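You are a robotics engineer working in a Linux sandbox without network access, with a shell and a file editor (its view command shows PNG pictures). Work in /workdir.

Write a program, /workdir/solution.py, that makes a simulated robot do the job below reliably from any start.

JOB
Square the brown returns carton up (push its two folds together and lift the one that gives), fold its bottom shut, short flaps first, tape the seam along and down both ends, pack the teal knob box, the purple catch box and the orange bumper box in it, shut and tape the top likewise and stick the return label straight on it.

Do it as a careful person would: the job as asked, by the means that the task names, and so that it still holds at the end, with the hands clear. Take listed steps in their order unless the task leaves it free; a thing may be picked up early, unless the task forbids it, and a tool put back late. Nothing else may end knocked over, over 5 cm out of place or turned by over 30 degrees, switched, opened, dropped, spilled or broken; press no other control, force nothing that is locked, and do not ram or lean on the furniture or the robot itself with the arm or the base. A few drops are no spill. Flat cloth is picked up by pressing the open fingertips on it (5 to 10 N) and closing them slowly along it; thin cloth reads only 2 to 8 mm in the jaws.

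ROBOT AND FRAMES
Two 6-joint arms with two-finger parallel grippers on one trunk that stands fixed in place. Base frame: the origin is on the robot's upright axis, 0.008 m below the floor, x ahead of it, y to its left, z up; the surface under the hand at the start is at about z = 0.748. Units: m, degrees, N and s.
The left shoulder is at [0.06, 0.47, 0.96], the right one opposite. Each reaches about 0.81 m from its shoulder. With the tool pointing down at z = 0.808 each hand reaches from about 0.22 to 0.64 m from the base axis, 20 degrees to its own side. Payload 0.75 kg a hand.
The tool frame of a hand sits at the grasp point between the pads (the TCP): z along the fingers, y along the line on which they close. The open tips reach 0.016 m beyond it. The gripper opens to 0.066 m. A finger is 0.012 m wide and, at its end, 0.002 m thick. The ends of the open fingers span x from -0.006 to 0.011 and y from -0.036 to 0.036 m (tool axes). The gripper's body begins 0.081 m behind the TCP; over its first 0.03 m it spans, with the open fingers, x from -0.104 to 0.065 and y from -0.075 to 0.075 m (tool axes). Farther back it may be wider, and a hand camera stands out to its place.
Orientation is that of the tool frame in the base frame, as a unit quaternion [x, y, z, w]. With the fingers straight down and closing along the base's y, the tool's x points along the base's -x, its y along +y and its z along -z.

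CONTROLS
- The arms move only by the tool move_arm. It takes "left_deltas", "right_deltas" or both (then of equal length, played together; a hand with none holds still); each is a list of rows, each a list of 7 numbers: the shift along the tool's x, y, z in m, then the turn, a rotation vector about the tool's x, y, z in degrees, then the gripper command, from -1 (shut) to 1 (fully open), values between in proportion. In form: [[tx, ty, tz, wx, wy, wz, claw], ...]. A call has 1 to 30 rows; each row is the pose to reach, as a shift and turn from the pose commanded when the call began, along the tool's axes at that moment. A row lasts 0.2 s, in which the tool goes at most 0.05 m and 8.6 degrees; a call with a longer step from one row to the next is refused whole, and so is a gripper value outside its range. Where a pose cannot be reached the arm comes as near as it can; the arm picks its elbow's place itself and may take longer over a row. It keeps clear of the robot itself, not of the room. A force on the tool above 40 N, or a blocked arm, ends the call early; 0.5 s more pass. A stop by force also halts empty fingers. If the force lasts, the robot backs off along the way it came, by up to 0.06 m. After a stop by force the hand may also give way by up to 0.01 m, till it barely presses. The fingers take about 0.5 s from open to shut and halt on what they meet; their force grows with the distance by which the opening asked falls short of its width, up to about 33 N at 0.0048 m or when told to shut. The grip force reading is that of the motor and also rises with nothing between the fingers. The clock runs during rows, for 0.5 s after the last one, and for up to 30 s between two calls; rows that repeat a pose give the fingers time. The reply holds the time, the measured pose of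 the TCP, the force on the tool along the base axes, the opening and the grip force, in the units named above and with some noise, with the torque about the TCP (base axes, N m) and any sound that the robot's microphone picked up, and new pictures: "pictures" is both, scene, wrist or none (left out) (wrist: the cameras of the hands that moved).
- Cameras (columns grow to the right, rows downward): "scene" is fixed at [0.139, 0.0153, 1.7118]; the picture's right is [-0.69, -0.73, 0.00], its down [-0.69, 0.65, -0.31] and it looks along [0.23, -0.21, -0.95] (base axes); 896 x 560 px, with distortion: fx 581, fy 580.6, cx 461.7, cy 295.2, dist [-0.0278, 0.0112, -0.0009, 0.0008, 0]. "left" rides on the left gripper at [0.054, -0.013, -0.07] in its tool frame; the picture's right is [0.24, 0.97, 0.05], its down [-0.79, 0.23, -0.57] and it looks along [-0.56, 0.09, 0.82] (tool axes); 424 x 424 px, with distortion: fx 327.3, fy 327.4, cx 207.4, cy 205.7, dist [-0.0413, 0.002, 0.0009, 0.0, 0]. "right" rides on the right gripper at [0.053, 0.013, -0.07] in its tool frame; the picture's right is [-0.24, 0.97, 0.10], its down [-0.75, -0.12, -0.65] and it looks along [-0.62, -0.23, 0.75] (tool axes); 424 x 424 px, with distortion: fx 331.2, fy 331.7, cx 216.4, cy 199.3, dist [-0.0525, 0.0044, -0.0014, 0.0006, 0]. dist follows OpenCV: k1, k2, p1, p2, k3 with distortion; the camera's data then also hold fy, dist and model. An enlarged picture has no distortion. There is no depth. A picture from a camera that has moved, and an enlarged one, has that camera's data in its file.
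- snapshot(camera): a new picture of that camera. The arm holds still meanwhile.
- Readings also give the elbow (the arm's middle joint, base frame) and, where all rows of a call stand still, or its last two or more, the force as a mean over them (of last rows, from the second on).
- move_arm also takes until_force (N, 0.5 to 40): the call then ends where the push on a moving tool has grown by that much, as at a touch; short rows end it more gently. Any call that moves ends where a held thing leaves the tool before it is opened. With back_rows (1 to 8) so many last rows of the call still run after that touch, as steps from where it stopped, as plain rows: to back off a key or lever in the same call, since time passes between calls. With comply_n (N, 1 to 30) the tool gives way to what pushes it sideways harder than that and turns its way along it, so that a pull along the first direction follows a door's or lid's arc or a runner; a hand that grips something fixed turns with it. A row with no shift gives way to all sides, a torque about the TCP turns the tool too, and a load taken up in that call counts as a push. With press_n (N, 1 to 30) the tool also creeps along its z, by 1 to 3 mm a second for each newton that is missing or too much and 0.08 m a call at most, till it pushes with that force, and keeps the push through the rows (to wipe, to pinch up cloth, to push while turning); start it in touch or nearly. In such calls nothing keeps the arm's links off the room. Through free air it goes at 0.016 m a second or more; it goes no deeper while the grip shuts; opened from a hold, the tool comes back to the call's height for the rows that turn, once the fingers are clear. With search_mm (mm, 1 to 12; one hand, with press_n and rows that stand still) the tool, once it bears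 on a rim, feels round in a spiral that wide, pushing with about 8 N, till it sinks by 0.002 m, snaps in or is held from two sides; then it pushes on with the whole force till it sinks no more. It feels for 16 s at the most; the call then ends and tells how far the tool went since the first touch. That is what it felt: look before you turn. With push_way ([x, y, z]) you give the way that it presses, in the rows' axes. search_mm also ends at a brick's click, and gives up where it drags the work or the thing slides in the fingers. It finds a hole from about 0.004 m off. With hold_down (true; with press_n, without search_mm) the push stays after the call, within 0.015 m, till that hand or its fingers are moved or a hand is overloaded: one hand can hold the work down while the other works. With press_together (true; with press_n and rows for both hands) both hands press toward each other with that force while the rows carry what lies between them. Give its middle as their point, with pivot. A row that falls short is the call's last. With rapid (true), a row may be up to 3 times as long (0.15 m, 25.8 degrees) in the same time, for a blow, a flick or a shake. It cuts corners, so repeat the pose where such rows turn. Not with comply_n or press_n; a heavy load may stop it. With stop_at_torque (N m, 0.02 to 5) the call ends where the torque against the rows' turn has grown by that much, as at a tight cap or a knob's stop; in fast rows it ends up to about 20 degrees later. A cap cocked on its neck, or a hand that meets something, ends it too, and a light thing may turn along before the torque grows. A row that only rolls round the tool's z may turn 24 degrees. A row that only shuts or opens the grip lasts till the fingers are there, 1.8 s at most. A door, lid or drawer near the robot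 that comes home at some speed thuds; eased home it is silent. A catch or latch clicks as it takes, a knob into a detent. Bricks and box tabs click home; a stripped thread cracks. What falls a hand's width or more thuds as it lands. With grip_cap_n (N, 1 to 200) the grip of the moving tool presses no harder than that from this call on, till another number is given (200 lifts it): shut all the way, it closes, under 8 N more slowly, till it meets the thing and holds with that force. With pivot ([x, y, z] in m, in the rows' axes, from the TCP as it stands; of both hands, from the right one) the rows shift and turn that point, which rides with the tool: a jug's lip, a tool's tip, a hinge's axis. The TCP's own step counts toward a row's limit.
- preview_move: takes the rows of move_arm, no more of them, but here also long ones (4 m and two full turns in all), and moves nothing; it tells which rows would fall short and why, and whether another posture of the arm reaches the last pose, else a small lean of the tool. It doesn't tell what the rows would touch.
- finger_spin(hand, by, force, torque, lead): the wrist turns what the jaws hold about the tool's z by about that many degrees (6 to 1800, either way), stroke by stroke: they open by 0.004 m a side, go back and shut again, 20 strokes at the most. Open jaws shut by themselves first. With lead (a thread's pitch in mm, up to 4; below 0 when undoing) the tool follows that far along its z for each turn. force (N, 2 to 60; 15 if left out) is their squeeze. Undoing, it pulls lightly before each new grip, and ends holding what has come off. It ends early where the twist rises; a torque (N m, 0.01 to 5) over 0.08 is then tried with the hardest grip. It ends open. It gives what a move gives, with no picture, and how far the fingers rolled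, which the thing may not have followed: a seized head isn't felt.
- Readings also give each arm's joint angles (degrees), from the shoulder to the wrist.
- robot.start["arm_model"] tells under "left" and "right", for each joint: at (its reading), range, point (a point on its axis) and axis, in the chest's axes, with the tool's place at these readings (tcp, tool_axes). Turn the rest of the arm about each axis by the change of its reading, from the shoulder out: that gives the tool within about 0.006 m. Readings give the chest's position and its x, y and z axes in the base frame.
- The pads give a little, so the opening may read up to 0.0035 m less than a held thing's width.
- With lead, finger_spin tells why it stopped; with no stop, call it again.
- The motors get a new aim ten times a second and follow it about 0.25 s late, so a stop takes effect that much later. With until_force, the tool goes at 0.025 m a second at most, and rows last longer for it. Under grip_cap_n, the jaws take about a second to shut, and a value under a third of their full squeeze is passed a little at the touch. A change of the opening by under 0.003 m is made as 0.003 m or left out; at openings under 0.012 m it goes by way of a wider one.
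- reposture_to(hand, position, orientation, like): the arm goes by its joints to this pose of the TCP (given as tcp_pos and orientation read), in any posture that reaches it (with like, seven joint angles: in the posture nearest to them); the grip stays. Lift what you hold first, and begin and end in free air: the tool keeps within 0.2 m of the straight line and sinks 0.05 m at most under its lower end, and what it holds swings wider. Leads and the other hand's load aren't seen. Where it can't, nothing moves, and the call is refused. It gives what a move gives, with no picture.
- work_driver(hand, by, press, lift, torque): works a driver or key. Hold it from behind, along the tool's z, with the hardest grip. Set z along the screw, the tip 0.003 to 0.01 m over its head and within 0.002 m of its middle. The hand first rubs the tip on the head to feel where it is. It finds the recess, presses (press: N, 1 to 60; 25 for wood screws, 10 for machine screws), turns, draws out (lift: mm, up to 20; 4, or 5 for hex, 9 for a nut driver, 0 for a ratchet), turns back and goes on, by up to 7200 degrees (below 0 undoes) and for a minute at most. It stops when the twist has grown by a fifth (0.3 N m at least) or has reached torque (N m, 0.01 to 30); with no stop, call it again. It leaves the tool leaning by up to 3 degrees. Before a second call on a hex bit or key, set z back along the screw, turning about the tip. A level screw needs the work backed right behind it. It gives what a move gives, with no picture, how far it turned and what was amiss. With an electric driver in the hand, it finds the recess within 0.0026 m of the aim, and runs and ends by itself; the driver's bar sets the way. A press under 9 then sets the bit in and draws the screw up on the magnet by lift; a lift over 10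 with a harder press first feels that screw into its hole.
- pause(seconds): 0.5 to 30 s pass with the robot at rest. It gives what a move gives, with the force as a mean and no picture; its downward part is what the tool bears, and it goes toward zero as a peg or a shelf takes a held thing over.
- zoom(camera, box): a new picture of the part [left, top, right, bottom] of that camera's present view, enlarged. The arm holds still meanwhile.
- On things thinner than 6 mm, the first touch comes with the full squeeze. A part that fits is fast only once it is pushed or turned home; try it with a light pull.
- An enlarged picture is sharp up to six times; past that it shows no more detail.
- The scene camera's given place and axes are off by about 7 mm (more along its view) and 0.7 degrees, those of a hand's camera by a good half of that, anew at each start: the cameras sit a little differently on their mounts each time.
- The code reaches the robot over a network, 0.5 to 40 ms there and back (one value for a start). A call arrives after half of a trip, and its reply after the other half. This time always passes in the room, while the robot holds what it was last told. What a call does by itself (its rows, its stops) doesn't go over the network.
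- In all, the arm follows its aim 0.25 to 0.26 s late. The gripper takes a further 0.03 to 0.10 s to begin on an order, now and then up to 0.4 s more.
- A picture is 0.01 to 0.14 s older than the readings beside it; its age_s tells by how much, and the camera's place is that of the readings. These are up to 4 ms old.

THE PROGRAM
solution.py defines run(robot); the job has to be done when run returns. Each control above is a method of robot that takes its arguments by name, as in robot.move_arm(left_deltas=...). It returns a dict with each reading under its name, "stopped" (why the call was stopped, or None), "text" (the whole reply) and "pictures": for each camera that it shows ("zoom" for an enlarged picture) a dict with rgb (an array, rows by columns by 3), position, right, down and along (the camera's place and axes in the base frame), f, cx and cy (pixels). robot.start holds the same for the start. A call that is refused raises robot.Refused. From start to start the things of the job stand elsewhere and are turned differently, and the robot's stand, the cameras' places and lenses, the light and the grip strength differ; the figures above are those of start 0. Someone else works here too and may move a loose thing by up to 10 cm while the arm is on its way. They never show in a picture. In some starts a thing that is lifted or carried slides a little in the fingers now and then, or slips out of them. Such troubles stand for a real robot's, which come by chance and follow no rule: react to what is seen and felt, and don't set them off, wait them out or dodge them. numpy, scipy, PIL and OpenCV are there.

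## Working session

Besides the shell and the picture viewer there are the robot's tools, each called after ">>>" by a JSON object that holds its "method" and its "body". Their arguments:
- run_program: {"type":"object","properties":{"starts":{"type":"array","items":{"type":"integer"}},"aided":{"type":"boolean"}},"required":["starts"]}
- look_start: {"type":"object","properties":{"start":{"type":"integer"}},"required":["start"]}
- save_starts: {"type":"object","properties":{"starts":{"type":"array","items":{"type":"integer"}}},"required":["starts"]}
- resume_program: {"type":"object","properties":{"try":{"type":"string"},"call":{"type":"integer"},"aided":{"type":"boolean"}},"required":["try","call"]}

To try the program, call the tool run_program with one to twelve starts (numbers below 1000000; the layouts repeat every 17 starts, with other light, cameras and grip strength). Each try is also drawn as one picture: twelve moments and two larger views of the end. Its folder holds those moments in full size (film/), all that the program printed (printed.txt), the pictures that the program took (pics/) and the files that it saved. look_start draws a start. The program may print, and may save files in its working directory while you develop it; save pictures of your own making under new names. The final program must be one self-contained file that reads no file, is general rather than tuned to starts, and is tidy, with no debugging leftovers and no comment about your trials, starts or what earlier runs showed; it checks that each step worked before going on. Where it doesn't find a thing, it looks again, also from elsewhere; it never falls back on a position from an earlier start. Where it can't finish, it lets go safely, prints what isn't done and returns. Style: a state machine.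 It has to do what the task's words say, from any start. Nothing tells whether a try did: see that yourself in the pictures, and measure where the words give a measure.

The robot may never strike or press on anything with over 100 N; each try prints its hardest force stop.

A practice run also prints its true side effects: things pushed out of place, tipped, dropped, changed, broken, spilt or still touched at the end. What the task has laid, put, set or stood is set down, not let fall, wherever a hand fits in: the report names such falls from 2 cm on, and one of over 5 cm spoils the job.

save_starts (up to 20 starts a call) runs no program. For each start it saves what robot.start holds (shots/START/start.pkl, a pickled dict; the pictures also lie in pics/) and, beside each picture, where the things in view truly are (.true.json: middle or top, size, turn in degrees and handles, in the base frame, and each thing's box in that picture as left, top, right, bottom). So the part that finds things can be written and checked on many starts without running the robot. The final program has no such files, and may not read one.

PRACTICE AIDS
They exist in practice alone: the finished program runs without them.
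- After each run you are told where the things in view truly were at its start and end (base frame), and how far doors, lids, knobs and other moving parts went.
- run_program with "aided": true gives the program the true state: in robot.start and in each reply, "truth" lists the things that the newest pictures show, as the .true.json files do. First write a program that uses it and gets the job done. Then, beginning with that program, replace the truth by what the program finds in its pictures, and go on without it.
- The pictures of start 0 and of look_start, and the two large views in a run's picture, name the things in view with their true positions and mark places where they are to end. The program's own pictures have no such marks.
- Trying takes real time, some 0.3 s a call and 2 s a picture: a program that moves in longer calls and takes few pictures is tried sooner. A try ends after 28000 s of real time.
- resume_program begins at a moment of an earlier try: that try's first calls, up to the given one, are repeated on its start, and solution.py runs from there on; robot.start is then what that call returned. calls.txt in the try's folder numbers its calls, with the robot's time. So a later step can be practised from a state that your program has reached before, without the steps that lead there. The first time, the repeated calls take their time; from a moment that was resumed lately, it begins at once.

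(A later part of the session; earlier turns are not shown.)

>>> {"method": "run_program", "body": {"starts": [209,234,215,220,236,211,239,241,242,246,247,252], "aided": true}}

```text
start 209: the program ran to its end; ended at 1248 s after 655 calls; force stops 0; side effects: none; picture: runs/092_start209/film.png
truly, at the start (base frame, m): brown returns carton middle [0.453, -0.269, 0.737], turned -94.0 degrees; teal knob box middle [0.331, -0.033, 0.754], turned -3.0 degrees; brown returns carton inside top [0.409, -0.266, 0.814], turned -94.0 degrees; purple catch box middle [0.469, 0.028, 0.753], turned 57.0 degrees; orange bumper box middle [0.331, 0.08, 0.751], turned 60.0 degrees; return label middle [0.586, -0.016, 0.81], turned -82.0 degrees; brown returns carton front bottom flap middle [0.365, -0.263, 0.737], turned to 0.0 degrees (shut 90.0, open 0.0); brown returns carton left bottom flap middle [0.371, -0.228, 0.743], turned to 0.0 degrees (shut 90.0, open 0.0); brown returns carton back bottom flap middle [0.354, -0.412, 0.746], turned to 0.0 degrees (shut 90.0, open 0.0); brown returns carton left wall middle [0.456, -0.234, 0.743], turned to 2.0 degrees (shut 90.0, open 0.0); brown returns carton back wall middle [0.442, -0.419, 0.746], turned to 178.0 degrees (shut 90.0, open 0.0); brown returns carton left top flap middle [0.54, -0.24, 0.743], turned to 0.0 degrees (shut 90.0, open 0.0); brown returns carton front top flap middle [0.542, -0.275, 0.737], turned to 0.0 degrees (shut 90.0, open 0.0); brown returns carton back top flap middle [0.531, -0.425, 0.746], turned to 0.0 degrees (shut 90.0, open 0.0); door panel middle [0.372, 0.175, 0.75], turned -17.0 degrees; red tape gun middle [0.438, -0.622, 0.764], turned 27.0 degrees
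truly, at the end (base frame, m): brown returns carton middle [0.429, -0.109, 0.787], turned -37.0 degrees; return label middle [0.399, -0.142, 0.84], turned -129.0 degrees; brown returns carton back top flap middle [0.358, -0.2, 0.838], turned to 90.2 degrees (shut 90.0, open 0.0); brown returns carton back wall middle [0.336, -0.231, 0.788], turned to 89.1 degrees (shut 90.0, open 0.0); red tape gun middle [0.437, -0.623, 0.764], turned 25.0 degrees; brown returns carton right top flap middle [0.442, -0.214, 0.834], turned to 90.0 degrees (shut 90.0, open 0.0); brown returns carton right wall middle [0.472, -0.237, 0.788], turned to 90.9 degrees (shut 90.0, open 0.0); brown returns carton left top flap middle [0.323, -0.127, 0.834], turned to 90.0 degrees (shut 90.0, open 0.0); brown returns carton front top flap middle [0.407, -0.14, 0.838], turned to 90.3 degrees (shut 90.0, open 0.0); plain stile middle [0.499, 0.266, 0.744], turned 175.0 degrees; door panel middle [0.372, 0.175, 0.75], turned -17.0 degrees; brown returns carton left wall middle [0.293, -0.103, 0.788], turned to 90.9 degrees (shut 90.0, open 0.0)
truly, parts that move: brown returns carton front bottom flap turns from 90 (shut) to 0 (open) degrees: 0 at the start, 0 to 90.5 on the way, 90 at the end; brown returns carton left bottom flap turns from 90 (shut) to 0 (open) degrees: 0 at the start, 0 to 156.2 on the way, 89.7 at the end; brown returns carton back bottom flap turns from 90 (shut) to 0 (open) degrees: 0 at the start, -4.9 to 90.7 on the way, 90 at the end; brown returns carton left wall turns from 90 (shut) to 0 (open) degrees: 2 at the start, 2 to 135 on the way, 90.9 at the end; brown returns carton back wall turns from 90 (shut) to 0 (open) degrees: 178 at the start, 45 to 178 on the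 way, 89.1 at the end; brown returns carton left top flap turns from 90 (shut) to 0 (open) degrees: 0 at the start, -4.6 to 136.5 on the way, 90 at the end; brown returns carton front top flap turns from 90 (shut) to 0 (open) degrees: 0 at the start, -2.4 to 90.4 on the way, 90.3 at the end; brown returns carton back top flap turns from 90 (shut) to 0 (open) degrees: 0 at the start, -3 to 91.3 on the way, 90.2 at the end

start 234: the program ran to its end; ended at 1413 s after 721 calls; force stops 0; side effects: none; picture: runs/092_start234/film.png
truly, at the start (base frame, m): brown returns carton middle [0.429, -0.13, 0.74], turned -95.0 degrees; teal knob box middle [0.383, 0.149, 0.757], turned -165.0 degrees; brown returns carton inside top [0.385, -0.127, 0.816], turned -95.0 degrees; purple catch box middle [0.495, 0.078, 0.756], turned -95.0 degrees; orange bumper box middle [0.374, 0.044, 0.754], turned 146.0 degrees; return label middle [0.609, 0.075, 0.813], turned -86.0 degrees; door panel middle [0.387, 0.247, 0.753], turned 9.0 degrees; brown returns carton left bottom flap middle [0.348, -0.088, 0.746], turned to 0.0 degrees (shut 90.0, open 0.0); brown returns carton front bottom flap middle [0.341, -0.123, 0.74], turned to 0.0 degrees (shut 90.0, open 0.0); door panel middle [0.528, 0.264, 0.753], turned 4.0 degrees; brown returns carton left wall middle [0.432, -0.096, 0.746], turned to 2.0 degrees (shut 90.0, open 0.0); brown returns carton back bottom flap middle [0.328, -0.272, 0.749], turned to 0.0 degrees (shut 90.0, open 0.0); plain stile middle [0.508, 0.356, 0.747], turned 179.0 degrees; label feeder middle [0.635, 0.077, 0.775], turned -86.0 degrees; brown returns carton back wall middle [0.417, -0.28, 0.749], turned to 178.0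 degrees (shut 90.0, open 0.0); brown returns carton left top flap middle [0.517, -0.103, 0.746], turned to 0.0 degrees (shut 90.0, open 0.0)
truly, at the end (base frame, m): brown returns carton middle [0.469, -0.104, 0.79], turned -38.0 degrees; return label middle [0.433, -0.128, 0.843], turned -135.0 degrees; locking bar middle [0.372, 0.664, 0.747], turned -101.0 degrees; red tape gun middle [0.492, -0.489, 0.767], turned 49.0 degrees; door panel middle [0.387, 0.247, 0.753], turned 9.0 degrees; plain stile middle [0.508, 0.356, 0.747], turned 179.0 degrees; brown returns carton back wall middle [0.375, -0.226, 0.79], turned to 90.5 degrees (shut 90.0, open 0.0); brown returns carton back top flap middle [0.399, -0.196, 0.84], turned to 90.6 degrees (shut 90.0, open 0.0); door panel middle [0.528, 0.264, 0.753], turned 4.0 degrees; brown returns carton right top flap middle [0.48, -0.211, 0.834], turned to 94.7 degrees (shut 90.0, open 0.0)
truly, parts that move: brown returns carton left bottom flap turns from 90 (shut) to 0 (open) degrees: 0 at the start, -0.1 to 163 on the way, 89.7 at the end; brown returns carton front bottom flap turns from 90 (shut) to 0 (open) degrees: 0 at the start, -2.6 to 90.6 on the way, 90 at the end; brown returns carton left wall turns from 90 (shut) to 0 (open) degrees: 2 at the start, 2 to 135 on the way, 89.5 at the end; brown returns carton back bottom flap turns from 90 (shut) to 0 (open) degrees: 0 at the start, -6.2 to 90.5 on the way, 90 at the end; brown returns carton back wall turns from 90 (shut) to 0 (open) degrees: 178 at the start, 45 to 178 on the way, 90.5 at the end; brown returns carton left top flap turns from 90 (shut) to 0 (open) degrees: 0 at the start, -4 to 164.5 on the way, 95.3 at the end; brown returns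 carton back top flap turns from 90 (shut) to 0 (open) degrees: 0 at the start, -6.2 to 90.7 on the way, 90.6 at the end; brown returns carton right wall turns from 90 (shut) to 0 (open) degrees: 2 at the start, 2 to 135 on the way, 89.5 at the end

start 215: the program ran to its end; ended at 1316 s after 684 calls; force stops 0; side effects: none; picture: runs/092_start215/film.png
truly, at the start (base frame, m): brown returns carton middle [0.408, -0.138, 0.744], turned -84.0 degrees; teal knob box middle [0.297, 0.094, 0.76], turned 6.0 degrees; brown returns carton inside top [0.364, -0.143, 0.821], turned -84.0 degrees; purple catch box middle [0.41, 0.083, 0.759], turned -66.0 degrees; orange bumper box middle [0.362, 0.172, 0.757], turned 0.0 degrees; return label middle [0.521, 0.112, 0.817], turned -82.0 degrees; door panel middle [0.331, 0.259, 0.757], turned -4.0 degrees; door panel middle [0.459, 0.253, 0.757], turned 7.0 degrees; label feeder middle [0.547, 0.115, 0.78], turned -82.0 degrees; brown returns carton left bottom flap middle [0.32, -0.112, 0.75], turned to 0.0 degrees (shut 90.0, open 0.0); brown returns carton front bottom flap middle [0.32, -0.148, 0.744], turned to 0.0 degrees (shut 90.0, open 0.0); brown returns carton left wall middle [0.404, -0.103, 0.75], turned to 2.0 degrees (shut 90.0, open 0.0); brown returns carton back bottom flap middle [0.335, -0.297, 0.753], turned to 0.0 degrees (shut 90.0, open 0.0); plain stile middle [0.408, 0.373, 0.752], turned 177.0 degrees; brown returns carton left top flap middle [0.489, -0.095, 0.75], turned to 0.0 degrees (shut 90.0, open 0.0); brown returns carton back wall middle [0.424, -0.287, 0.753], turned to 178.0 degrees (shut 90.0, open 0.0)
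truly, at the end (base frame, m): brown returns carton middle [0.412, -0.106, 0.794], turned -36.0 degrees; return label middle [0.379, -0.145, 0.847], turned -127.0 degrees; plain stile middle [0.408, 0.373, 0.752], turned 177.0 degrees; locking bar middle [0.345, 0.625, 0.751], turned -87.0 degrees; door panel middle [0.331, 0.259, 0.757], turned -4.0 degrees; door panel middle [0.459, 0.253, 0.757], turned 7.0 degrees
truly, parts that move: brown returns carton left bottom flap turns from 90 (shut) to 0 (open) degrees: 0 at the start, 0 to 165.4 on the way, 89.7 at the end; brown returns carton front bottom flap turns from 90 (shut) to 0 (open) degrees: 0 at the start, 0 to 90.6 on the way, 90 at the end; brown returns carton left wall turns from 90 (shut) to 0 (open) degrees: 2 at the start, 2 to 135 on the way, 89 at the end; brown returns carton back bottom flap turns from 90 (shut) to 0 (open) degrees: 0 at the start, -4.6 to 90.6 on the way, 90 at the end; brown returns carton left top flap turns from 90 (shut) to 0 (open) degrees: 0 at the start, 0 to 155.1 on the way, 90 at the end; brown returns carton back wall turns from 90 (shut) to 0 (open) degrees: 178 at the start, 45 to 178 on the way, 91 at the end; brown returns carton right bottom flap turns from 90 (shut) to 0 (open) degrees: -0 at the start, -0.2 to 161.5 on the way, 89.7 at the end; brown returns carton right wall turns from 90 (shut) to 0 (open) degrees: 2 at the start, 2 to 135 on the way, 89 at the end

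start 220: the program ran to its end; ended at 1362 s after 700 calls; force stops 0; side effects: none; picture: runs/092_start220/film.png
truly, at the start (base frame, m): brown returns carton middle [0.386, -0.131, 0.734], turned -92.0 degrees; teal knob box middle [0.36, 0.196, 0.751], turned -174.0 degrees; brown returns carton inside top [0.341, -0.129, 0.81], turned -92.0 degrees; purple catch box middle [0.487, 0.065, 0.75], turned -75.0 degrees; orange bumper box middle [0.358, 0.101, 0.748], turned -2.0 degrees; return label middle [0.621, 0.108, 0.807], turned -99.0 degrees; brown returns carton left bottom flap middle [0.302, -0.093, 0.74], turned to 0.0 degrees (shut 90.0, open 0.0); brown returns carton front bottom flap middle [0.297, -0.128, 0.734], turned to 0.0 degrees (shut 90.0, open 0.0); brown returns carton left wall middle [0.387, -0.096, 0.74], turned to 2.0 degrees (shut 90.0, open 0.0); brown returns carton back bottom flap middle [0.293, -0.278, 0.743], turned to 0.0 degrees (shut 90.0, open 0.0); brown returns carton back wall middle [0.381, -0.281, 0.743], turned to 178.0 degrees (shut 90.0, open 0.0); door panel middle [0.386, 0.292, 0.747], turned -2.0 degrees; brown returns carton left top flap middle [0.472, -0.098, 0.74], turned to 0.0 degrees (shut 90.0, open 0.0); brown returns carton front top flap middle [0.475, -0.133, 0.734], turned to 0.0 degrees (shut 90.0, open 0.0); brown returns carton back top flap middle [0.47, -0.283, 0.743], turned to 0.0 degrees (shut 90.0, open 0.0); door panel middle [0.556, 0.287, 0.747], turned -14.0 degrees
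truly, at the end (base frame, m): brown returns carton middle [0.435, -0.104, 0.784], turned -36.0 degrees; return label middle [0.406, -0.142, 0.837], turned -128.0 degrees; locking bar middle [0.374, 0.612, 0.742], turned -87.0 degrees; door panel middle [0.386, 0.292, 0.747], turned -2.0 degrees; red tape gun middle [0.466, -0.455, 0.761], turned -3.0 degrees; plain stile middle [0.5, 0.387, 0.741], turned 178.0 degrees; brown returns carton back wall middle [0.348, -0.231, 0.784], turned to 92.3 degrees (shut 90.0, open 0.0); brown returns carton back top flap middle [0.371, -0.2, 0.835], turned to 90.4 degrees (shut 90.0, open 0.0); brown returns carton right top flap middle [0.45, -0.212, 0.828], turned to 95.3 degrees (shut 90.0, open 0.0); door panel middle [0.556, 0.287, 0.747], turned -14.0 degrees
truly, parts that move: brown returns carton left bottom flap turns from 90 (shut) to 0 (open) degrees: 0 at the start, 0 to 153.2 on the way, 89.7 at the end; brown returns carton front bottom flap turns from 90 (shut) to 0 (open) degrees: 0 at the start, -0.7 to 90.5 on the way, 90 at the end; brown returns carton left wall turns from 90 (shut) to 0 (open) degrees: 2 at the start, 2 to 135 on the way, 87.7 at the end; brown returns carton back bottom flap turns from 90 (shut) to 0 (open) degrees: 0 at the start, -7.1 to 90.2 on the way, 90 at the end; brown returns carton back wall turns from 90 (shut) to 0 (open) degrees: 178 at the start, 45 to 178 on the way, 92.3 at the end; brown returns carton left top flap turns from 90 (shut) to 0 (open) degrees: 0 at the start, -1.2 to 152.7 on the way, 90.6 at the end; brown returns carton front top flap turns from 90 (shut) to 0 (open) degrees: 0 at the start, -1.3 to 90.4 on the way, 89.7 at the end; brown returns carton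 back top flap turns from 90 (shut) to 0 (open) degrees: 0 at the start, -2.9 to 90.5 on the way, 90.4 at the end

start 236: the program ran to its end; ended at 1054 s after 547 calls; force stops 0; side effects: none; picture: runs/092_start236/film.png
truly, at the start (base frame, m): brown returns carton middle [0.355, -0.208, 0.735], turned -88.0 degrees; teal knob box middle [0.283, -0.061, 0.751], turned -6.0 degrees; brown returns carton inside top [0.311, -0.21, 0.812], turned -88.0 degrees; purple catch box middle [0.351, 0.071, 0.75], turned 122.0 degrees; orange bumper box middle [0.232, 0.035, 0.748], turned 102.0 degrees; return label middle [0.474, 0.025, 0.808], turned -88.0 degrees; brown returns carton back bottom flap middle [0.27, -0.361, 0.744], turned to 0.0 degrees (shut 90.0, open 0.0); brown returns carton back wall middle [0.359, -0.358, 0.744], turned to 178.0 degrees (shut 90.0, open 0.0); brown returns carton back top flap middle [0.448, -0.356, 0.744], turned to 0.0 degrees (shut 90.0, open 0.0); brown returns carton front bottom flap middle [0.266, -0.211, 0.735], turned to 0.0 degrees (shut 90.0, open 0.0); brown returns carton left bottom flap middle [0.269, -0.176, 0.742], turned to 0.0 degrees (shut 90.0, open 0.0); brown returns carton left wall middle [0.354, -0.173, 0.742], turned to 2.0 degrees (shut 90.0, open 0.0); door panel middle [0.26, 0.189, 0.748], turned 2.0 degrees; brown returns carton front top flap middle [0.444, -0.206, 0.735], turned to 0.0 degrees (shut 90.0, open 0.0); brown returns carton left top flap middle [0.439, -0.171, 0.742], turned to 0.0 degrees (shut 90.0, open 0.0); label feeder middle [0.5, 0.025, 0.771], turned -88.0 degrees
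truly, at the end (base frame, m): brown returns carton middle [0.422, -0.104, 0.786], turned -36.0 degrees; teal knob box middle [0.414, -0.163, 0.758], turned -127.0 degrees; brown returns carton inside top [0.377, -0.166, 0.741], turned -36.0 degrees; purple catch box middle [0.362, -0.131, 0.757], turned -126.0 degrees; orange bumper box middle [0.231, 0.025, 0.748], turned 98.0 degrees; return label middle [0.474, 0.025, 0.808], turned -89.0 degrees; locking bar middle [0.236, 0.554, 0.743], turned -85.0 degrees; plain stile middle [0.367, 0.292, 0.743], turned -178.0 degrees; red tape gun middle [0.382, -0.568, 0.762], turned 33.0 degrees; door panel middle [0.26, 0.189, 0.748], turned 2.0 degrees; door panel middle [0.4, 0.201, 0.748], turned 2.0 degrees; door leaflet middle [0.639, 0.544, 0.866], turned -88.0 degrees
truly, parts that move: brown returns carton back bottom flap turns from 90 (shut) to 0 (open) degrees: 0 at the start, -4.3 to 90.5 on the way, 90.3 at the end; brown returns carton back wall turns from 90 (shut) to 0 (open) degrees: 178 at the start, 45 to 178 on the way, 89.1 at the end; brown returns carton back top flap turns from 90 (shut) to 0 (open) degrees: 0 at the start, -6.3 to 13.5 on the way, 0.2 at the end; brown returns carton front bottom flap turns from 90 (shut) to 0 (open) degrees: 0 at the start, 0 to 90.6 on the way, 90.3 at the end; brown returns carton left bottom flap turns from 90 (shut) to 0 (open) degrees: 0 at the start, -0.1 to 159.2 on the way, 90 at the end; brown returns carton left wall turns from 90 (shut) to 0 (open) degrees: 2 at the start, 2 to 135 on the way, 90.9 at the end; brown returns carton front top flap turns from 90 (shut) to 0 (open) degrees: 0 at the start, -0.5 to 1.4 on the way, -0.1 at the end; brown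 returns carton left top flap turns from 90 (shut) to 0 (open) degrees: 0 at the start, 0 to 1.3 on the way, 0.4 at the end

start 211: the program ran to its end; ended at 1360 s after 705 calls; force stops 0; side effects: none; picture: runs/092_start211/film.png
truly, at the start (base frame, m): brown returns carton middle [0.413, -0.122, 0.738], turned -74.0 degrees; teal knob box middle [0.402, 0.063, 0.754], turned 118.0 degrees; brown returns carton inside top [0.371, -0.135, 0.815], turned -74.0 degrees; purple catch box middle [0.505, 0.095, 0.753], turned -105.0 degrees; orange bumper box middle [0.451, 0.188, 0.751], turned -95.0 degrees; return label middle [0.665, 0.141, 0.812], turned -98.0 degrees; brown returns carton back bottom flap middle [0.371, -0.291, 0.747], turned to 0.0 degrees (shut 90.0, open 0.0); brown returns carton front bottom flap middle [0.328, -0.148, 0.738], turned to 0.0 degrees (shut 90.0, open 0.0); brown returns carton back wall middle [0.456, -0.266, 0.747], turned to 178.0 degrees (shut 90.0, open 0.0); brown returns carton left bottom flap middle [0.322, -0.113, 0.745], turned to 0.0 degrees (shut 90.0, open 0.0); brown returns carton left wall middle [0.403, -0.089, 0.745], turned to 2.0 degrees (shut 90.0, open 0.0); brown returns carton back top flap middle [0.541, -0.241, 0.747], turned to 0.0 degrees (shut 90.0, open 0.0); brown returns carton front top flap middle [0.499, -0.097, 0.738], turned to 0.0 degrees (shut 90.0, open 0.0); brown returns carton left top flap middle [0.485, -0.065, 0.745], turned to 0.0 degrees (shut 90.0, open 0.0); door panel middle [0.425, 0.292, 0.752], turned -2.0 degrees; red tape gun middle [0.49, -0.476, 0.765], turned 43.0 degrees
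truly, at the end (base frame, m): brown returns carton middle [0.488, -0.112, 0.789], turned -39.0 degrees; return label middle [0.456, -0.148, 0.841], turned -130.0 degrees; door panel middle [0.425, 0.292, 0.752], turned -2.0 degrees; red tape gun middle [0.487, -0.48, 0.765], turned 45.0 degrees; locking bar middle [0.416, 0.649, 0.746], turned -85.0 degrees; brown returns carton back wall middle [0.393, -0.233, 0.789], turned to 90.9 degrees (shut 90.0, open 0.0); brown returns carton back top flap middle [0.417, -0.203, 0.839], turned to 90.3 degrees (shut 90.0, open 0.0); plain stile middle [0.598, 0.372, 0.746], turned 174.0 degrees
truly, parts that move: brown returns carton back bottom flap turns from 90 (shut) to 0 (open) degrees: 0 at the start, -8 to 90.3 on the way, 90 at the end; brown returns carton front bottom flap turns from 90 (shut) to 0 (open) degrees: 0 at the start, -2.3 to 90.6 on the way, 90 at the end; brown returns carton back wall turns from 90 (shut) to 0 (open) degrees: 178 at the start, 45 to 178 on the way, 90.9 at the end; brown returns carton left bottom flap turns from 90 (shut) to 0 (open) degrees: 0 at the start, -1.4 to 132.5 on the way, 89.7 at the end; brown returns carton left wall turns from 90 (shut) to 0 (open) degrees: 2 at the start, 2 to 135 on the way, 89.1 at the end; brown returns carton back top flap turns from 90 (shut) to 0 (open) degrees: 0 at the start, -3.2 to 90.5 on the way, 90.3 at the end; brown returns carton front top flap turns from 90 (shut) to 0 (open) degrees: 0 at the start, -3.3 to 90.3 on the way, 90.3 at the end; brown returns carton left top flap turns from 90 (shut) to 0 (open) degrees: 0 at the start, -0.5 to 154.6 on the way, 90 at the end

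start 239: the program ran to its end; ended at 1375 s after 700 calls; force stops 1, the hardest at 48 N; side effects: none; picture: runs/092_start239/film.png
truly, at the start (base frame, m): brown returns carton middle [0.461, -0.157, 0.735], turned -94.0 degrees; teal knob box middle [0.489, 0.078, 0.751], turned -168.0 degrees; brown returns carton inside top [0.416, -0.154, 0.811], turned -94.0 degrees; purple catch box middle [0.43, 0.146, 0.75], turned -5.0 degrees; orange bumper box middle [0.489, -0.01, 0.748], turned -168.0 degrees; return label middle [0.6, 0.065, 0.808], turned -94.0 degrees; brown returns carton front bottom flap middle [0.372, -0.152, 0.735], turned to 0.0 degrees (shut 90.0, open 0.0); brown returns carton left bottom flap middle [0.378, -0.117, 0.741], turned to 0.0 degrees (shut 90.0, open 0.0); brown returns carton left wall middle [0.463, -0.122, 0.741], turned to 2.0 degrees (shut 90.0, open 0.0); brown returns carton back bottom flap middle [0.363, -0.301, 0.744], turned to 0.0 degrees (shut 90.0, open 0.0); brown returns carton back wall middle [0.452, -0.307, 0.744], turned to 178.0 degrees (shut 90.0, open 0.0); brown returns carton left top flap middle [0.548, -0.127, 0.741], turned to 0.0 degrees (shut 90.0, open 0.0); brown returns carton front top flap middle [0.55, -0.163, 0.735], turned to 0.0 degrees (shut 90.0, open 0.0); brown returns carton back top flap middle [0.54, -0.312, 0.744], turned to 0.0 degrees (shut 90.0, open 0.0); door panel middle [0.401, 0.247, 0.748], turned -4.0 degrees; door panel middle [0.537, 0.239, 0.748], turned -4.0 degrees
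truly, at the end (base frame, m): brown returns carton middle [0.442, -0.097, 0.785], turned -39.0 degrees; return label middle [0.41, -0.132, 0.838], turned -131.0 degrees; red tape gun middle [0.457, -0.526, 0.762], turned -4.0 degrees; door panel middle [0.401, 0.247, 0.748], turned -4.0 degrees; plain stile middle [0.517, 0.34, 0.742], turned 176.0 degrees; brown returns carton back wall middle [0.345, -0.217, 0.785], turned to 89.7 degrees (shut 90.0, open 0.0); brown returns carton back top flap middle [0.369, -0.187, 0.836], turned to 90.5 degrees (shut 90.0, open 0.0); brown returns carton right top flap middle [0.451, -0.203, 0.83], turned to 93.6 degrees (shut 90.0, open 0.0)
truly, parts that move: brown returns carton front bottom flap turns from 90 (shut) to 0 (open) degrees: 0 at the start, -2.5 to 90.6 on the way, 90 at the end; brown returns carton left bottom flap turns from 90 (shut) to 0 (open) degrees: 0 at the start, 0 to 159.9 on the way, 89.7 at the end; brown returns carton left wall turns from 90 (shut) to 0 (open) degrees: 2 at the start, 2 to 135 on the way, 90.3 at the end; brown returns carton back bottom flap turns from 90 (shut) to 0 (open) degrees: 0 at the start, -4.3 to 90.3 on the way, 90 at the end; brown returns carton back wall turns from 90 (shut) to 0 (open) degrees: 178 at the start, 45 to 178 on the way, 89.7 at the end; brown returns carton left top flap turns from 90 (shut) to 0 (open) degrees: 0 at the start, -1 to 163 on the way, 93.6 at the end; brown returns carton front top flap turns from 90 (shut) to 0 (open) degrees: 0 at the start, -2.4 to 90.8 on the way, 89.9 at the end; brown returns carton back top flap turns from 90 (shut) to 0 (open) degrees: 0 at the start, -8.2 to 90.7 on the way, 90.5 at the end

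start 241: the program ran to its end; ended at 1359 s after 703 calls; force stops 0; side effects: none; picture: runs/092_start241/film.png
truly, at the start (base frame, m): teal knob box middle [0.303, 0.137, 0.759], turned 157.0 degrees; brown returns carton inside top [0.276, -0.11, 0.82], turned -77.0 degrees; purple catch box middle [0.405, 0.107, 0.758], turned 60.0 degrees; orange bumper box middle [0.362, 0.21, 0.756], turned 170.0 degrees; return label middle [0.514, 0.079, 0.816], turned -92.0 degrees; brown returns carton back wall middle [0.353, -0.246, 0.752], turned to 178.0 degrees (shut 90.0, open 0.0); brown returns carton left wall middle [0.312, -0.066, 0.75], turned to 2.0 degrees (shut 90.0, open 0.0); brown returns carton front bottom flap middle [0.233, -0.12, 0.743], turned to 0.0 degrees (shut 90.0, open 0.0); brown returns carton left bottom flap middle [0.229, -0.085, 0.75], turned to 0.0 degrees (shut 90.0, open 0.0); brown returns carton back bottom flap middle [0.267, -0.266, 0.752], turned to 0.0 degrees (shut 90.0, open 0.0); brown returns carton front top flap middle [0.406, -0.08, 0.743], turned to 0.0 degrees (shut 90.0, open 0.0); brown returns carton left top flap middle [0.395, -0.047, 0.75], turned to 0.0 degrees (shut 90.0, open 0.0); brown returns carton back top flap middle [0.44, -0.226, 0.752], turned to 0.0 degrees (shut 90.0, open 0.0); label feeder middle [0.54, 0.079, 0.779], turned -92.0 degrees; door panel middle [0.322, 0.286, 0.756], turned -5.0 degrees; door panel middle [0.457, 0.273, 0.756], turned -5.0 degrees
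truly, at the end (base frame, m): brown returns carton middle [0.433, -0.105, 0.794], turned -35.0 degrees; return label middle [0.403, -0.143, 0.846], turned -127.0 degrees; red tape gun middle [0.349, -0.465, 0.77], turned 46.0 degrees; door panel middle [0.322, 0.286, 0.756], turned -5.0 degrees; locking bar middle [0.342, 0.648, 0.75], turned -88.0 degrees; plain stile middle [0.463, 0.353, 0.751], turned 174.0 degrees; door panel middle [0.457, 0.273, 0.756], turned -5.0 degrees; brown returns carton back wall middle [0.348, -0.233, 0.794], turned to 91.3 degrees (shut 90.0, open 0.0); brown returns carton back top flap middle [0.37, -0.202, 0.844], turned to 90.3 degrees (shut 90.0, open 0.0); brown returns carton right top flap middle [0.45, -0.212, 0.84], turned to 90.0 degrees (shut 90.0, open 0.0)
truly, parts that move: brown returns carton back wall turns from 90 (shut) to 0 (open) degrees: 178 at the start, 45 to 178 on the way, 91.3 at the end; brown returns carton left wall turns from 90 (shut) to 0 (open) degrees: 2 at the start, 2 to 135 on the way, 88.7 at the end; brown returns carton front bottom flap turns from 90 (shut) to 0 (open) degrees: 0 at the start, 0 to 90.5 on the way, 90 at the end; brown returns carton left bottom flap turns from 90 (shut) to 0 (open) degrees: 0 at the start, -0.1 to 158 on the way, 89.7 at the end; brown returns carton back bottom flap turns from 90 (shut) to 0 (open) degrees: 0 at the start, -5.3 to 90.5 on the way, 90 at the end; brown returns carton front top flap turns from 90 (shut) to 0 (open) degrees: 0 at the start, -1.8 to 90.3 on the way, 90.2 at the end; brown returns carton left top flap turns from 90 (shut) to 0 (open) degrees: 0 at the start, -0.1 to 158.4 on the way, 90 at the end; brown returns carton back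 top flap turns from 90 (shut) to 0 (open) degrees: 0 at the start, -2.9 to 90.3 on the way, 90.3 at the end

start 242: the program ran to its end; ended at 1502 s after 787 calls; force stops 0; side effects: none; picture: runs/092_start242/film.png
truly, at the start (base frame, m): teal knob box middle [0.284, 0.172, 0.763], turned 9.0 degrees; brown returns carton inside top [0.268, -0.064, 0.822], turned -73.0 degrees; purple catch box middle [0.388, 0.172, 0.762], turned 98.0 degrees; orange bumper box middle [0.332, 0.28, 0.76], turned -87.0 degrees; return label middle [0.512, 0.198, 0.819], turned -79.0 degrees; brown returns carton left wall middle [0.3, -0.017, 0.752], turned to 2.0 degrees (shut 90.0, open 0.0); brown returns carton left top flap middle [0.381, 0.009, 0.752], turned to 0.0 degrees (shut 90.0, open 0.0); brown returns carton front top flap middle [0.395, -0.023, 0.745], turned to 0.0 degrees (shut 90.0, open 0.0); brown returns carton back wall middle [0.355, -0.193, 0.754], turned to 178.0 degrees (shut 90.0, open 0.0); brown returns carton left bottom flap middle [0.219, -0.042, 0.752], turned to 0.0 degrees (shut 90.0, open 0.0); brown returns carton front bottom flap middle [0.226, -0.077, 0.745], turned to 0.0 degrees (shut 90.0, open 0.0); brown returns carton back top flap middle [0.44, -0.166, 0.754], turned to 0.0 degrees (shut 90.0, open 0.0); brown returns carton back bottom flap middle [0.271, -0.22, 0.754], turned to 0.0 degrees (shut 90.0, open 0.0); label feeder middle [0.537, 0.203, 0.781], turned -79.0 degrees; door panel middle [0.434, 0.365, 0.758], turned 14.0 degrees; door panel middle [0.284, 0.373, 0.758], turned -9.0 degrees
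truly, at the end (base frame, m): brown returns carton middle [0.409, -0.094, 0.796], turned -35.0 degrees; return label middle [0.378, -0.131, 0.848], turned -127.0 degrees; door panel middle [0.284, 0.373, 0.758], turned -9.0 degrees; plain stile middle [0.403, 0.462, 0.753], turned 180.0 degrees; door panel middle [0.434, 0.365, 0.758], turned 14.0 degrees; red tape gun middle [0.381, -0.416, 0.772], turned 33.0 degrees; locking bar middle [0.254, 0.692, 0.753], turned -80.0 degrees; press-in hinge middle [0.547, 0.386, 0.784], turned -58.0 degrees; brown returns carton back wall middle [0.318, -0.218, 0.796], turned to 89.1 degrees (shut 90.0, open 0.0); brown returns carton back top flap middle [0.34, -0.187, 0.846], turned to 90.3 degrees (shut 90.0, open 0.0); brown returns carton right top flap middle [0.424, -0.198, 0.84], turned to 93.5 degrees (shut 90.0, open 0.0)
truly, parts that move: brown returns carton left wall turns from 90 (shut) to 0 (open) degrees: 2 at the start, 2 to 135 on the way, 90.9 at the end; brown returns carton left top flap turns from 90 (shut) to 0 (open) degrees: 0 at the start, -3.7 to 136.7 on the way, 90 at the end; brown returns carton front top flap turns from 90 (shut) to 0 (open) degrees: 0 at the start, -7 to 90.5 on the way, 90.3 at the end; brown returns carton back wall turns from 90 (shut) to 0 (open) degrees: 178 at the start, 45 to 178 on the way, 89.1 at the end; brown returns carton left bottom flap turns from 90 (shut) to 0 (open) degrees: 0 at the start, 0 to 161.7 on the way, 89.7 at the end; brown returns carton front bottom flap turns from 90 (shut) to 0 (open) degrees: 0 at the start, 0 to 90.7 on the way, 90 at the end; brown returns carton back top flap turns from 90 (shut) to 0 (open) degrees: 0 at the start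, -3 to 91.5 on the way, 90.3 at the end; brown returns carton back bottom flap turns from 90 (shut) to 0 (open) degrees: 0 at the start, -4.2 to 90.6 on the way, 90 at the end

start 246: the program ran to its end; ended at 1573 s after 856 calls; force stops 0; side effects: none; picture: runs/092_start246/film.png
truly, at the start (base frame, m): brown returns carton middle [0.425, -0.079, 0.751], turned -82.0 degrees; teal knob box middle [0.298, 0.102, 0.768], turned -127.0 degrees; brown returns carton inside top [0.381, -0.084, 0.828], turned -82.0 degrees; purple catch box middle [0.426, 0.172, 0.767], turned 122.0 degrees; orange bumper box middle [0.327, 0.226, 0.765], turned 44.0 degrees; return label middle [0.551, 0.173, 0.824], turned -88.0 degrees; brown returns carton left bottom flap middle [0.336, -0.055, 0.757], turned to 0.0 degrees (shut 90.0, open 0.0); brown returns carton front bottom flap middle [0.337, -0.09, 0.751], turned to 0.0 degrees (shut 90.0, open 0.0); brown returns carton left wall middle [0.421, -0.044, 0.757], turned to 2.0 degrees (shut 90.0, open 0.0); brown returns carton back bottom flap middle [0.357, -0.239, 0.76], turned to 0.0 degrees (shut 90.0, open 0.0); brown returns carton back wall middle [0.445, -0.227, 0.76], turned to 178.0 degrees (shut 90.0, open 0.0); brown returns carton left top flap middle [0.505, -0.033, 0.757], turned to 0.0 degrees (shut 90.0, open 0.0); brown returns carton front top flap middle [0.513, -0.067, 0.751], turned to 0.0 degrees (shut 90.0, open 0.0); door panel middle [0.325, 0.322, 0.764], turned -1.0 degrees; brown returns carton back top flap middle [0.533, -0.215, 0.76], turned to 0.0 degrees (shut 90.0, open 0.0); door panel middle [0.472, 0.317, 0.764], turned 8.0 degrees
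truly, at the end (base frame, m): brown returns carton middle [0.411, -0.11, 0.801], turned -36.0 degrees; return label middle [0.382, -0.144, 0.854], turned -127.0 degrees; door panel middle [0.325, 0.322, 0.764], turned -1.0 degrees; plain stile middle [0.429, 0.44, 0.759], turned -179.0 degrees; red tape gun middle [0.416, -0.397, 0.778], turned -7.0 degrees; locking bar middle [0.287, 0.696, 0.758], turned -86.0 degrees; door panel middle [0.472, 0.317, 0.764], turned 8.0 degrees; brown returns carton back wall middle [0.324, -0.237, 0.802], turned to 91.2 degrees (shut 90.0, open 0.0); brown returns carton back top flap middle [0.346, -0.206, 0.852], turned to 90.4 degrees (shut 90.0, open 0.0); brown returns carton right top flap middle [0.427, -0.217, 0.847], turned to 92.5 degrees (shut 90.0, open 0.0); brown returns carton right wall middle [0.458, -0.239, 0.802], turned to 88.8 degrees (shut 90.0, open 0.0)
truly, parts that move: brown returns carton left bottom flap turns from 90 (shut) to 0 (open) degrees: 0 at the start, 0 to 163.3 on the way, 89.7 at the end; brown returns carton front bottom flap turns from 90 (shut) to 0 (open) degrees: 0 at the start, 0 to 90.6 on the way, 90 at the end; brown returns carton left wall turns from 90 (shut) to 0 (open) degrees: 2 at the start, 2 to 135 on the way, 88.8 at the end; brown returns carton back bottom flap turns from 90 (shut) to 0 (open) degrees: 0 at the start, -2 to 90.4 on the way, 90 at the end; brown returns carton back wall turns from 90 (shut) to 0 (open) degrees: 178 at the start, 45 to 178 on the way, 91.2 at the end; brown returns carton left top flap turns from 90 (shut) to 0 (open) degrees: 0 at the start, -1.5 to 154.6 on the way, 91 at the end; brown returns carton front top flap turns from 90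 (shut) to 0 (open) degrees: 0 at the start, -1.3 to 90.6 on the way, 90.3 at the end; brown returns carton back top flap turns from 90 (shut) to 0 (open) degrees: 0 at the start, -2.5 to 90.5 on the way, 90.4 at the end

start 247: the program ran to its end; ended at 294 s after 181 calls; force stops 0; side effects: w carton back is still touched; w carton left is still touched; w carton back top is still touched; picture: runs/092_start247/film.png
truly, at the start (base frame, m): brown returns carton middle [0.319, -0.143, 0.752], turned -79.0 degrees; teal knob box middle [0.265, 0.038, 0.768], turned 31.0 degrees; brown returns carton inside top [0.275, -0.151, 0.828], turned -79.0 degrees; purple catch box middle [0.44, 0.148, 0.767], turned -107.0 degrees; orange bumper box middle [0.31, 0.184, 0.765], turned -117.0 degrees; return label middle [0.561, 0.104, 0.825], turned -99.0 degrees; brown returns carton left wall middle [0.312, -0.109, 0.758], turned to 2.0 degrees (shut 90.0, open 0.0); brown returns carton left bottom flap middle [0.229, -0.124, 0.758], turned to 0.0 degrees (shut 90.0, open 0.0); brown returns carton front bottom flap middle [0.232, -0.16, 0.752], turned to 0.0 degrees (shut 90.0, open 0.0); brown returns carton back wall middle [0.347, -0.29, 0.761], turned to 178.0 degrees (shut 90.0, open 0.0); brown returns carton left top flap middle [0.396, -0.093, 0.758], turned to 0.0 degrees (shut 90.0, open 0.0); brown returns carton back bottom flap middle [0.26, -0.307, 0.761], turned to 0.0 degrees (shut 90.0, open 0.0); brown returns carton front top flap middle [0.406, -0.126, 0.752], turned to 0.0 degrees (shut 90.0, open 0.0); brown returns carton back top flap middle [0.434, -0.274, 0.761], turned to 0.0 degrees (shut 90.0, open 0.0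); door panel middle [0.321, 0.315, 0.765], turned -19.0 degrees; label feeder middle [0.587, 0.1, 0.787], turned -99.0 degrees
truly, at the end (base frame, m): brown returns carton middle [0.172, -0.037, 0.846], turned -70.0 degrees; teal knob box middle [0.266, 0.084, 0.768], turned 30.0 degrees; purple catch box middle [0.44, 0.148, 0.767], turned -107.0 degrees; orange bumper box middle [0.31, 0.184, 0.765], turned -117.0 degrees; return label middle [0.561, 0.104, 0.825], turned -99.0 degrees; door panel middle [0.321, 0.315, 0.765], turned -19.0 degrees; red tape gun middle [0.388, -0.492, 0.779], turned 31.0 degrees; locking bar middle [0.339, 0.676, 0.76], turned -101.0 degrees; plain stile middle [0.472, 0.406, 0.759], turned 163.0 degrees; door panel middle [0.487, 0.284, 0.765], turned -31.0 degrees; brown returns carton right top flap middle [0.16, -0.24, 0.848], turned to 0.3 degrees (shut 90.0, open 0.0); brown returns carton back top flap middle [0.142, -0.209, 0.849], turned to -0.2 degrees (shut 90.0, open 0.0)
truly, parts that move: brown returns carton left wall turns from 90 (shut) to 0 (open) degrees: 2 at the start, 2 to 5.5 on the way, 2 at the end; brown returns carton left bottom flap turns from 90 (shut) to 0 (open) degrees: 0 at the start, -0.9 to 2 on the way, 1 at the end; brown returns carton front bottom flap turns from 90 (shut) to 0 (open) degrees: 0 at the start, -2.6 to 0.9 on the way, -0.7 at the end; brown returns carton back wall turns from 90 (shut) to 0 (open) degrees: 178 at the start, 174.5 to 178 on the way, 178 at the end; brown returns carton left top flap turns from 90 (shut) to 0 (open) degrees: 0 at the start, -1.1 to 0 on the way, -0.9 at the end; brown returns carton back bottom flap turns from 90 (shut) to 0 (open) degrees: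 0 at the start, -0.5 to 0.1 on the way, 0.1 at the end; brown returns carton front top flap turns from 90 (shut) to 0 (open) degrees: 0 at the start, 0 to 0.8 on the way, 0.7 at the end; brown returns carton back top flap turns from 90 (shut) to 0 (open) degrees: 0 at the start, -0.5 to 0 on the way, -0.2 at the end

start 252: the program did not end by itself; ended at 395 s after 173 calls; force stops 0; side effects: none; picture: runs/092_start252/film.png
truly, at the start (base frame, m): brown returns carton middle [0.415, -0.106, 0.744], turned -89.0 degrees; teal knob box middle [0.327, 0.061, 0.761], turned -16.0 degrees; brown returns carton inside top [0.371, -0.107, 0.821], turned -89.0 degrees; purple catch box middle [0.414, 0.151, 0.76], turned 84.0 degrees; orange bumper box middle [0.304, 0.163, 0.758], turned -74.0 degrees; return label middle [0.534, 0.127, 0.818], turned -89.0 degrees; brown returns carton left bottom flap middle [0.329, -0.073, 0.751], turned to 0.0 degrees (shut 90.0, open 0.0); door panel middle [0.32, 0.292, 0.758], turned 1.0 degrees; brown returns carton front bottom flap middle [0.326, -0.108, 0.744], turned to 0.0 degrees (shut 90.0, open 0.0); brown returns carton left wall middle [0.414, -0.071, 0.751], turned to 2.0 degrees (shut 90.0, open 0.0); door panel middle [0.456, 0.295, 0.758], turned 1.0 degrees; brown returns carton back bottom flap middle [0.33, -0.258, 0.753], turned to 0.0 degrees (shut 90.0, open 0.0); label feeder middle [0.56, 0.128, 0.78], turned -89.0 degrees; brown returns carton back wall middle [0.419, -0.256, 0.753], turned to 178.0 degrees (shut 90.0, open 0.0); brown returns carton left top flap middle [0.499, -0.069, 0.751], turned to 0.0 degrees (shut 90.0, open 0.0); brown returns carton front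 top flap middle [0.504, -0.104, 0.744], turned to 0.0 degrees (shut 90.0, open 0.0)
truly, at the end (base frame, m): brown returns carton middle [0.415, -0.106, 0.744], turned -89.0 degrees; teal knob box middle [0.327, 0.061, 0.761], turned -16.0 degrees; brown returns carton inside top [0.371, -0.107, 0.821], turned -89.0 degrees; purple catch box middle [0.414, 0.151, 0.76], turned 84.0 degrees; orange bumper box middle [0.304, 0.163, 0.758], turned -74.0 degrees; return label middle [0.534, 0.127, 0.818], turned -89.0 degrees; locking bar middle [0.303, 0.598, 0.752], turned -95.0 degrees; plain stile middle [0.427, 0.394, 0.752], turned -179.0 degrees; door panel middle [0.32, 0.292, 0.758], turned 1.0 degrees; door panel middle [0.456, 0.295, 0.758], turned 1.0 degrees; red tape gun middle [0.452, -0.482, 0.772], turned 62.0 degrees
truly, parts that move: brown returns carton left bottom flap turns from 90 (shut) to 0 (open) degrees: 0 at the start, 0 to 0 on the way, 0 at the end; brown returns carton front bottom flap turns from 90 (shut) to 0 (open) degrees: 0 at the start, 0 to 0 on the way, 0 at the end; brown returns carton left wall turns from 90 (shut) to 0 (open) degrees: 2 at the start, 2 to 2 on the way, 2 at the end; brown returns carton back bottom flap turns from 90 (shut) to 0 (open) degrees: 0 at the start, 0 to 0 on the way, 0 at the end; brown returns carton back wall turns from 90 (shut) to 0 (open) degrees: 178 at the start, 178 to 178 on the way, 178 at the end; brown returns carton left top flap turns from 90 (shut) to 0 (open) degrees: 0 at the start, 0 to 0 on the way, 0 at the end; brown returns carton front top flap turns from 90 (shut) to 0 (open) degrees: 0 at the start, 0 to 0 on the way, 0 at the end; brown returns carton back top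 flap turns from 90 (shut) to 0 (open) degrees: 0 at the start, 0 to 0 on the way, 0 at the end
```

```bash
cd /workdir; ./R 2>&1 | cut -c1-260
```

```text
start209 [453 crease_short/crease_short: a short flap has sprung back')] END 655 1248 [] (0.001 0.009 -1.717 0 0 0) 0.667
start211 [546 fold_long/play_on: a move fell short')] END 705 1360 [] (0.001 0.005 -1.452 0 0 0) 0.706
start215 END 684 1316 [] (-0.005 0.004 -0.964 0 0 0) 0.588
start220 [385 pack/check_hold: purple catch box is not in fingers')] [495 crease_short/crease_short: a short flap has sprung back')] END 700 1362 [] (-0.001 0.005 -0.756 0 0 0) 0.788
start234 [177 crease_short/crease_short: a short flap has sprung back')] [372 pack/go: move was stopped: stopped in row 5 (left hand): held t] END 721 1414 ['return label'] (0.001 0.020 -7 0 0 0) 0.704
start236 [202 tape/tape_seam: long flaps do not go down')] [293 check_tape/check_tape: some tape is missing')] [474 pack/pick_box: orange bumper box has come to lie out of left hand's r] [490 pack/pick_box: orange bumper box has come to lie out of left hand's 
start239 [518 crease_short/crease_short: a short flap has sprung back')] END 700 1375 [] (0.002 0.006 -1.887 0 0 0) 0.645
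start241 [616 check_tape/check_tape: some tape is missing')] END 703 1359 [] (-0.001 0.007 -2 0 0 0) 0.67
start242 [174 crease_short/crease_short: a short flap has sprung back')] [328 check_tape/check_tape: some tape is missing')] END 787 1502 [] (0.001 0.006 -1.675 0 0 0) 0.672
start246 [92 open_up/pop_open: carton has not opened')] [353 check_tape/check_tape: some tape is missing')] [768 check_tape/check_tape: some tape is missing')] END 856 1573 [] (0.000 0.009 -1.070 0 0 0) 0.648
start247 [65 open_up/pop_open: carton has not opened')] [129 square/look: carton was not found')] [140 recover/find_carton: carton was not found')] [151 recover/find_carton: carton was not found')] [162 recover/find_carton: carton was not found')] [173 recover
start252 [28 survey/survey: orange bumper box was not found')] [64 survey/survey: orange bumper box was not found')] [100 survey/survey: orange bumper box was not found')] [136 survey/survey: orange bumper box was not found')] [172 survey/survey: orange bumper
```

```bash
cd /workdir; W=170 ./F 252 0 64; tail -5 runs/092_start252/log.txt | cut -c1-300; cat runs/092_start252/printed.txt | tail -12 | cut -c1-200; ls runs/092_start252 | head -30 | tr '\n' ' '; echo; W=170 ./F 247 28 130
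```

```text
0 == SURVEY
28 calib (65 55 78 43 61 60 87 71 32 54 13 75 54 63 119 179 106) .345 (-.004 -.004 -.009 .143 -.648 .224) [array([-.091 -.456  .181 -.672 -.054  5.667]) array([-.17 
28 find flat carton (.413 -.110 -89 .746 1.000) .502 | [.415 -.106 .744] -89
28 find tape gun (.448 -.485 62 .746 1.000) .535 | [.452 -.482 .772] 62
28 find return label (.533 .124 1.161 .746 1.000) .545 | [.534 .127 .818] -89
28 find leaflet (.625 -.179 1.183 .746 1.000) .414
28 find teal knob box (.325 .059 164 .746 1.019) .653 | [.327 .061 .761] -16
28 find purple catch box (.413 .149 84 .746 1.026) .707 | [.414 .151 .76] 84
28 find orange bumper box (.650 -.064 73 .746 .893) .291 | [.304 .163 .758] -74
28 FAIL survey<survey ('the orange bumper box was not found')
29 T | [.415 -.106 .744] y-89 t0
29 == RECOVER
35 == SURVEY
64 calib (136 90 168 104 135 130 174 149 70 160 63 180 117 149 188 299 196 142 97 119 162 181 124 126 144 124 135 87 233 102 159 204 287 177) .391 (-.004 -.003 -.01
64 find flat carton (.413 -.110 -89 .745 1.000) .502 | [.415 -.106 .744] -89
64 find tape gun (.447 -.484 62 .745 1.000) .555 | [.452 -.482 .772] 62
64 find return label (.532 .124 1.105 .745 1.000) .556 | [.534 .127 .818] -89
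64 find leaflet (.624 -.179 1.147 .745 1.000) .443
64 find teal knob box (.325 .059 164 .745 1.020) .683 | [.327 .061 .761] -16
64 find purple catch box (.412 .149 84 .745 1.026) .705 | [.414 .151 .76] 84
64 find orange bumper box (.649 -.065 73 .745 .860) .293 | [.304 .163 .758] -74
64 FAIL survey<survey ('the orange bumper box was not found')

[172 365] find purple catch box (0.412 0.149 84 0.745 1.026) 0.718 | [0.414, 0.151, 0.76] 84.0
[172 365] find orange bumper box (0.588 0.447 91 0.745 1.019) 0.146 | [0.304, 0.163, 0.758] -74.0
[172 365] FAIL survey<survey Setback('the orange bumper box was not found')
[173 365] T | [0.415, -0.106, 0.744] y-89.0 t0
[173 365] PRINT Setback in SURVEY: the orange bumper box was not found
calls.txt film film.png kp.txt log.txt look_028_survey.pkl look_064_survey.pkl look_100_survey.pkl look_136_survey.pkl look_172_survey.pkl pics printed.txt readings.txt solution.py state_000.pkl state_029.pkl state_035.pkl state_065.pkl state_071.pkl state_101.pkl state_107.pkl state_137.pkl state_143.pkl state_173.pkl 
28 calib (108 39 144 63 118 54 89 79 29 49 94 54 68 39 202 215 111) .352 (-.004 .001 -.013 -.152 .106 -.264) [array([ .334  .039  .774 -2.678 -2.93  -1.326]) array([
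28 find flat carton (.320 -.148 -80 .746 1.000) .494 | [.319 -.143 .752] -79
28 find tape gun (.387 -.496 31 .746 1.000) .514 | [.388 -.492 .779] 31
28 find return label (.564 .097 -10 .746 1.000) .557 | [.561 .104 .825] -99
28 find leaflet (.550 -.198 -9 .746 1.000) .449
28 find teal knob box (.267 .034 30 .746 1.008) .718 | [.265 .038 .768] 31
28 find purple catch box (.443 .142 72 .746 1.010) .718 | [.44 .148 .767] -107
28 find orange bumper box (.313 .179 62 .746 1.011) .718 | [.31 .184 .765] -117
28 edge .2
28 == MAKE_ROOM
28 drag (-.030 -.005)
28 shift teal knob box (-.000 .045 0 0 0) .636 ['left']
31 find teal knob box (.267 .034 31 .746 1.008) .69 | [.265 .038 .768] 31
38 T [1,1,-2] [-1,-2,0] | LW=2 [.319 -.143 .752] y-79 t0
44 find flat carton (.320 -.149 -80 .746 1.000) .409 | [.319 -.143 .752] -79
45 == OPEN_UP
49 find flat carton (.299 -.153 -80 .746 1.000) .353 | [.298 -.149 .752] -80
51 T [-1,2,0] [0,-1,0] | LW=2 [.298 -.149 .752] y-80 t0
53 T [-1,4,0] [-4,4,-2] | LW=2 [.298 -.145 .752] y-80 t0
53   miss -.00194
55 T [0,2,-2] [-5,0,-3] | LW=2 [.298 -.145 .752] y-80 t0
57 T [1,4,-3] [1,0,1] | LW=2 [.298 -.145 .752] y-80 t0
59 T [1,4,0] [-4,4,-1] | LW=2 [.298 -.145 .752] y-80 t0
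59   miss .000734
61 T [1,3,0] [-12,4,0] | LW=2 [.297 -.14 .752] y-81 t0
63 T [2,2,0] [-13,3,0] | LW=6 [.296 -.141 .752] y-81 t0
65 T [2,2,0] [-3,-2,-1] | LB=2 LW=2 [.298 -.139 .772] y-80 t11
65 FAIL pop_open<open_up ('the carton has not opened')
66 T | LB=2 LW=2 [.298 -.139 .772] y-80 t11
66 == RECOVER
77 carton (.301 -.140 -81 .746 4 0 0 0 0) .35 | LW=2 [.3 -.135 .752] y-80 t0
77 find flat carton (.301 -.140 -81 .746 1.000) .396 | [.3 -.135 .752] -80
77 == MAKE_ROOM
77 drag (-.005 -.014)
81 find flat carton (.302 -.140 -81 .746 1.000) .36 | [.3 -.135 .752] -80
82 == OPEN_UP
86 find flat carton (.295 -.151 -81 .746 1.000) .352 | [.293 -.147 .752] -80
88 T [-4,2,-3] [-1,1,0] | LW=2 [.293 -.147 .752] y-80 t0
90 T [-4,3,0] [-4,4,-1] | LW=2 [.294 -.145 .752] y-81 t0
90   miss .000912
92 T [-2,1,-1] [-3,0,-1] | LW=2 [.294 -.145 .752] y-81 t0
94 T [-2,2,-3] [2,0,-1] | LW=2 [.294 -.145 .752] y-81 t0
96 T [-2,2,0] [-2,4,-1] | LW=2 [.294 -.144 .752] y-81 t0
96   miss .0001
98 T [-2,2,0] [-12,4,-1] | LW=2 [.293 -.139 .752] y-82 t0
100 T [-2,2,0] [-11,4,0] | LW=2 [.29 -.14 .755] y-83 t2
102 T [-1,-1,0] [-9,13,0] | LW=2 [.289 -.142 .752] y-84 t0
104 T [-1,-2,0] [-5,6,1] | LW=2 [.289 -.141 .752] y-84 t0
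104 == SQUARE
107 T [7,3,-1] [-12,2,-10] | FB=-3 LB=2 LW=2 [.308 .015 .884] y-63 t46
108 t [7,3,-1] [-9,-2,-11]
110 T [7,3,0] [-8,-2,-9] | FB=-2 LB=2 LW=2 [.308 .015 .884] y-63 t47
111 t [7,3,0] [-5,-1,-6]
112 t [7,3,0] [-4,0,-5]
114 T [7,3,0] [-5,2,-5] | FB=-2 LB=2 LW=2 [.308 .015 .884] y-63 t47
121 carton (.284 -.136 -86 .746 55 0 0 0 0) .0484 | LW=2 [.172 -.037 .846] y-71 t156
125 carton (.283 -.137 -86 .746 55 0 0 0 0) .0457 | LW=2 [.172 -.037 .846] y-71 t156
129 carton (.279 -.135 -80 .746 64 0 0 0 0) .0537 | LW=2 [.172 -.037 .846] y-71 t156
129 FAIL look<overfold<square ('the carton was not found')
130 T | LW=2 [.172 -.037 .846] y-71 t156
130 == RECOVER
```

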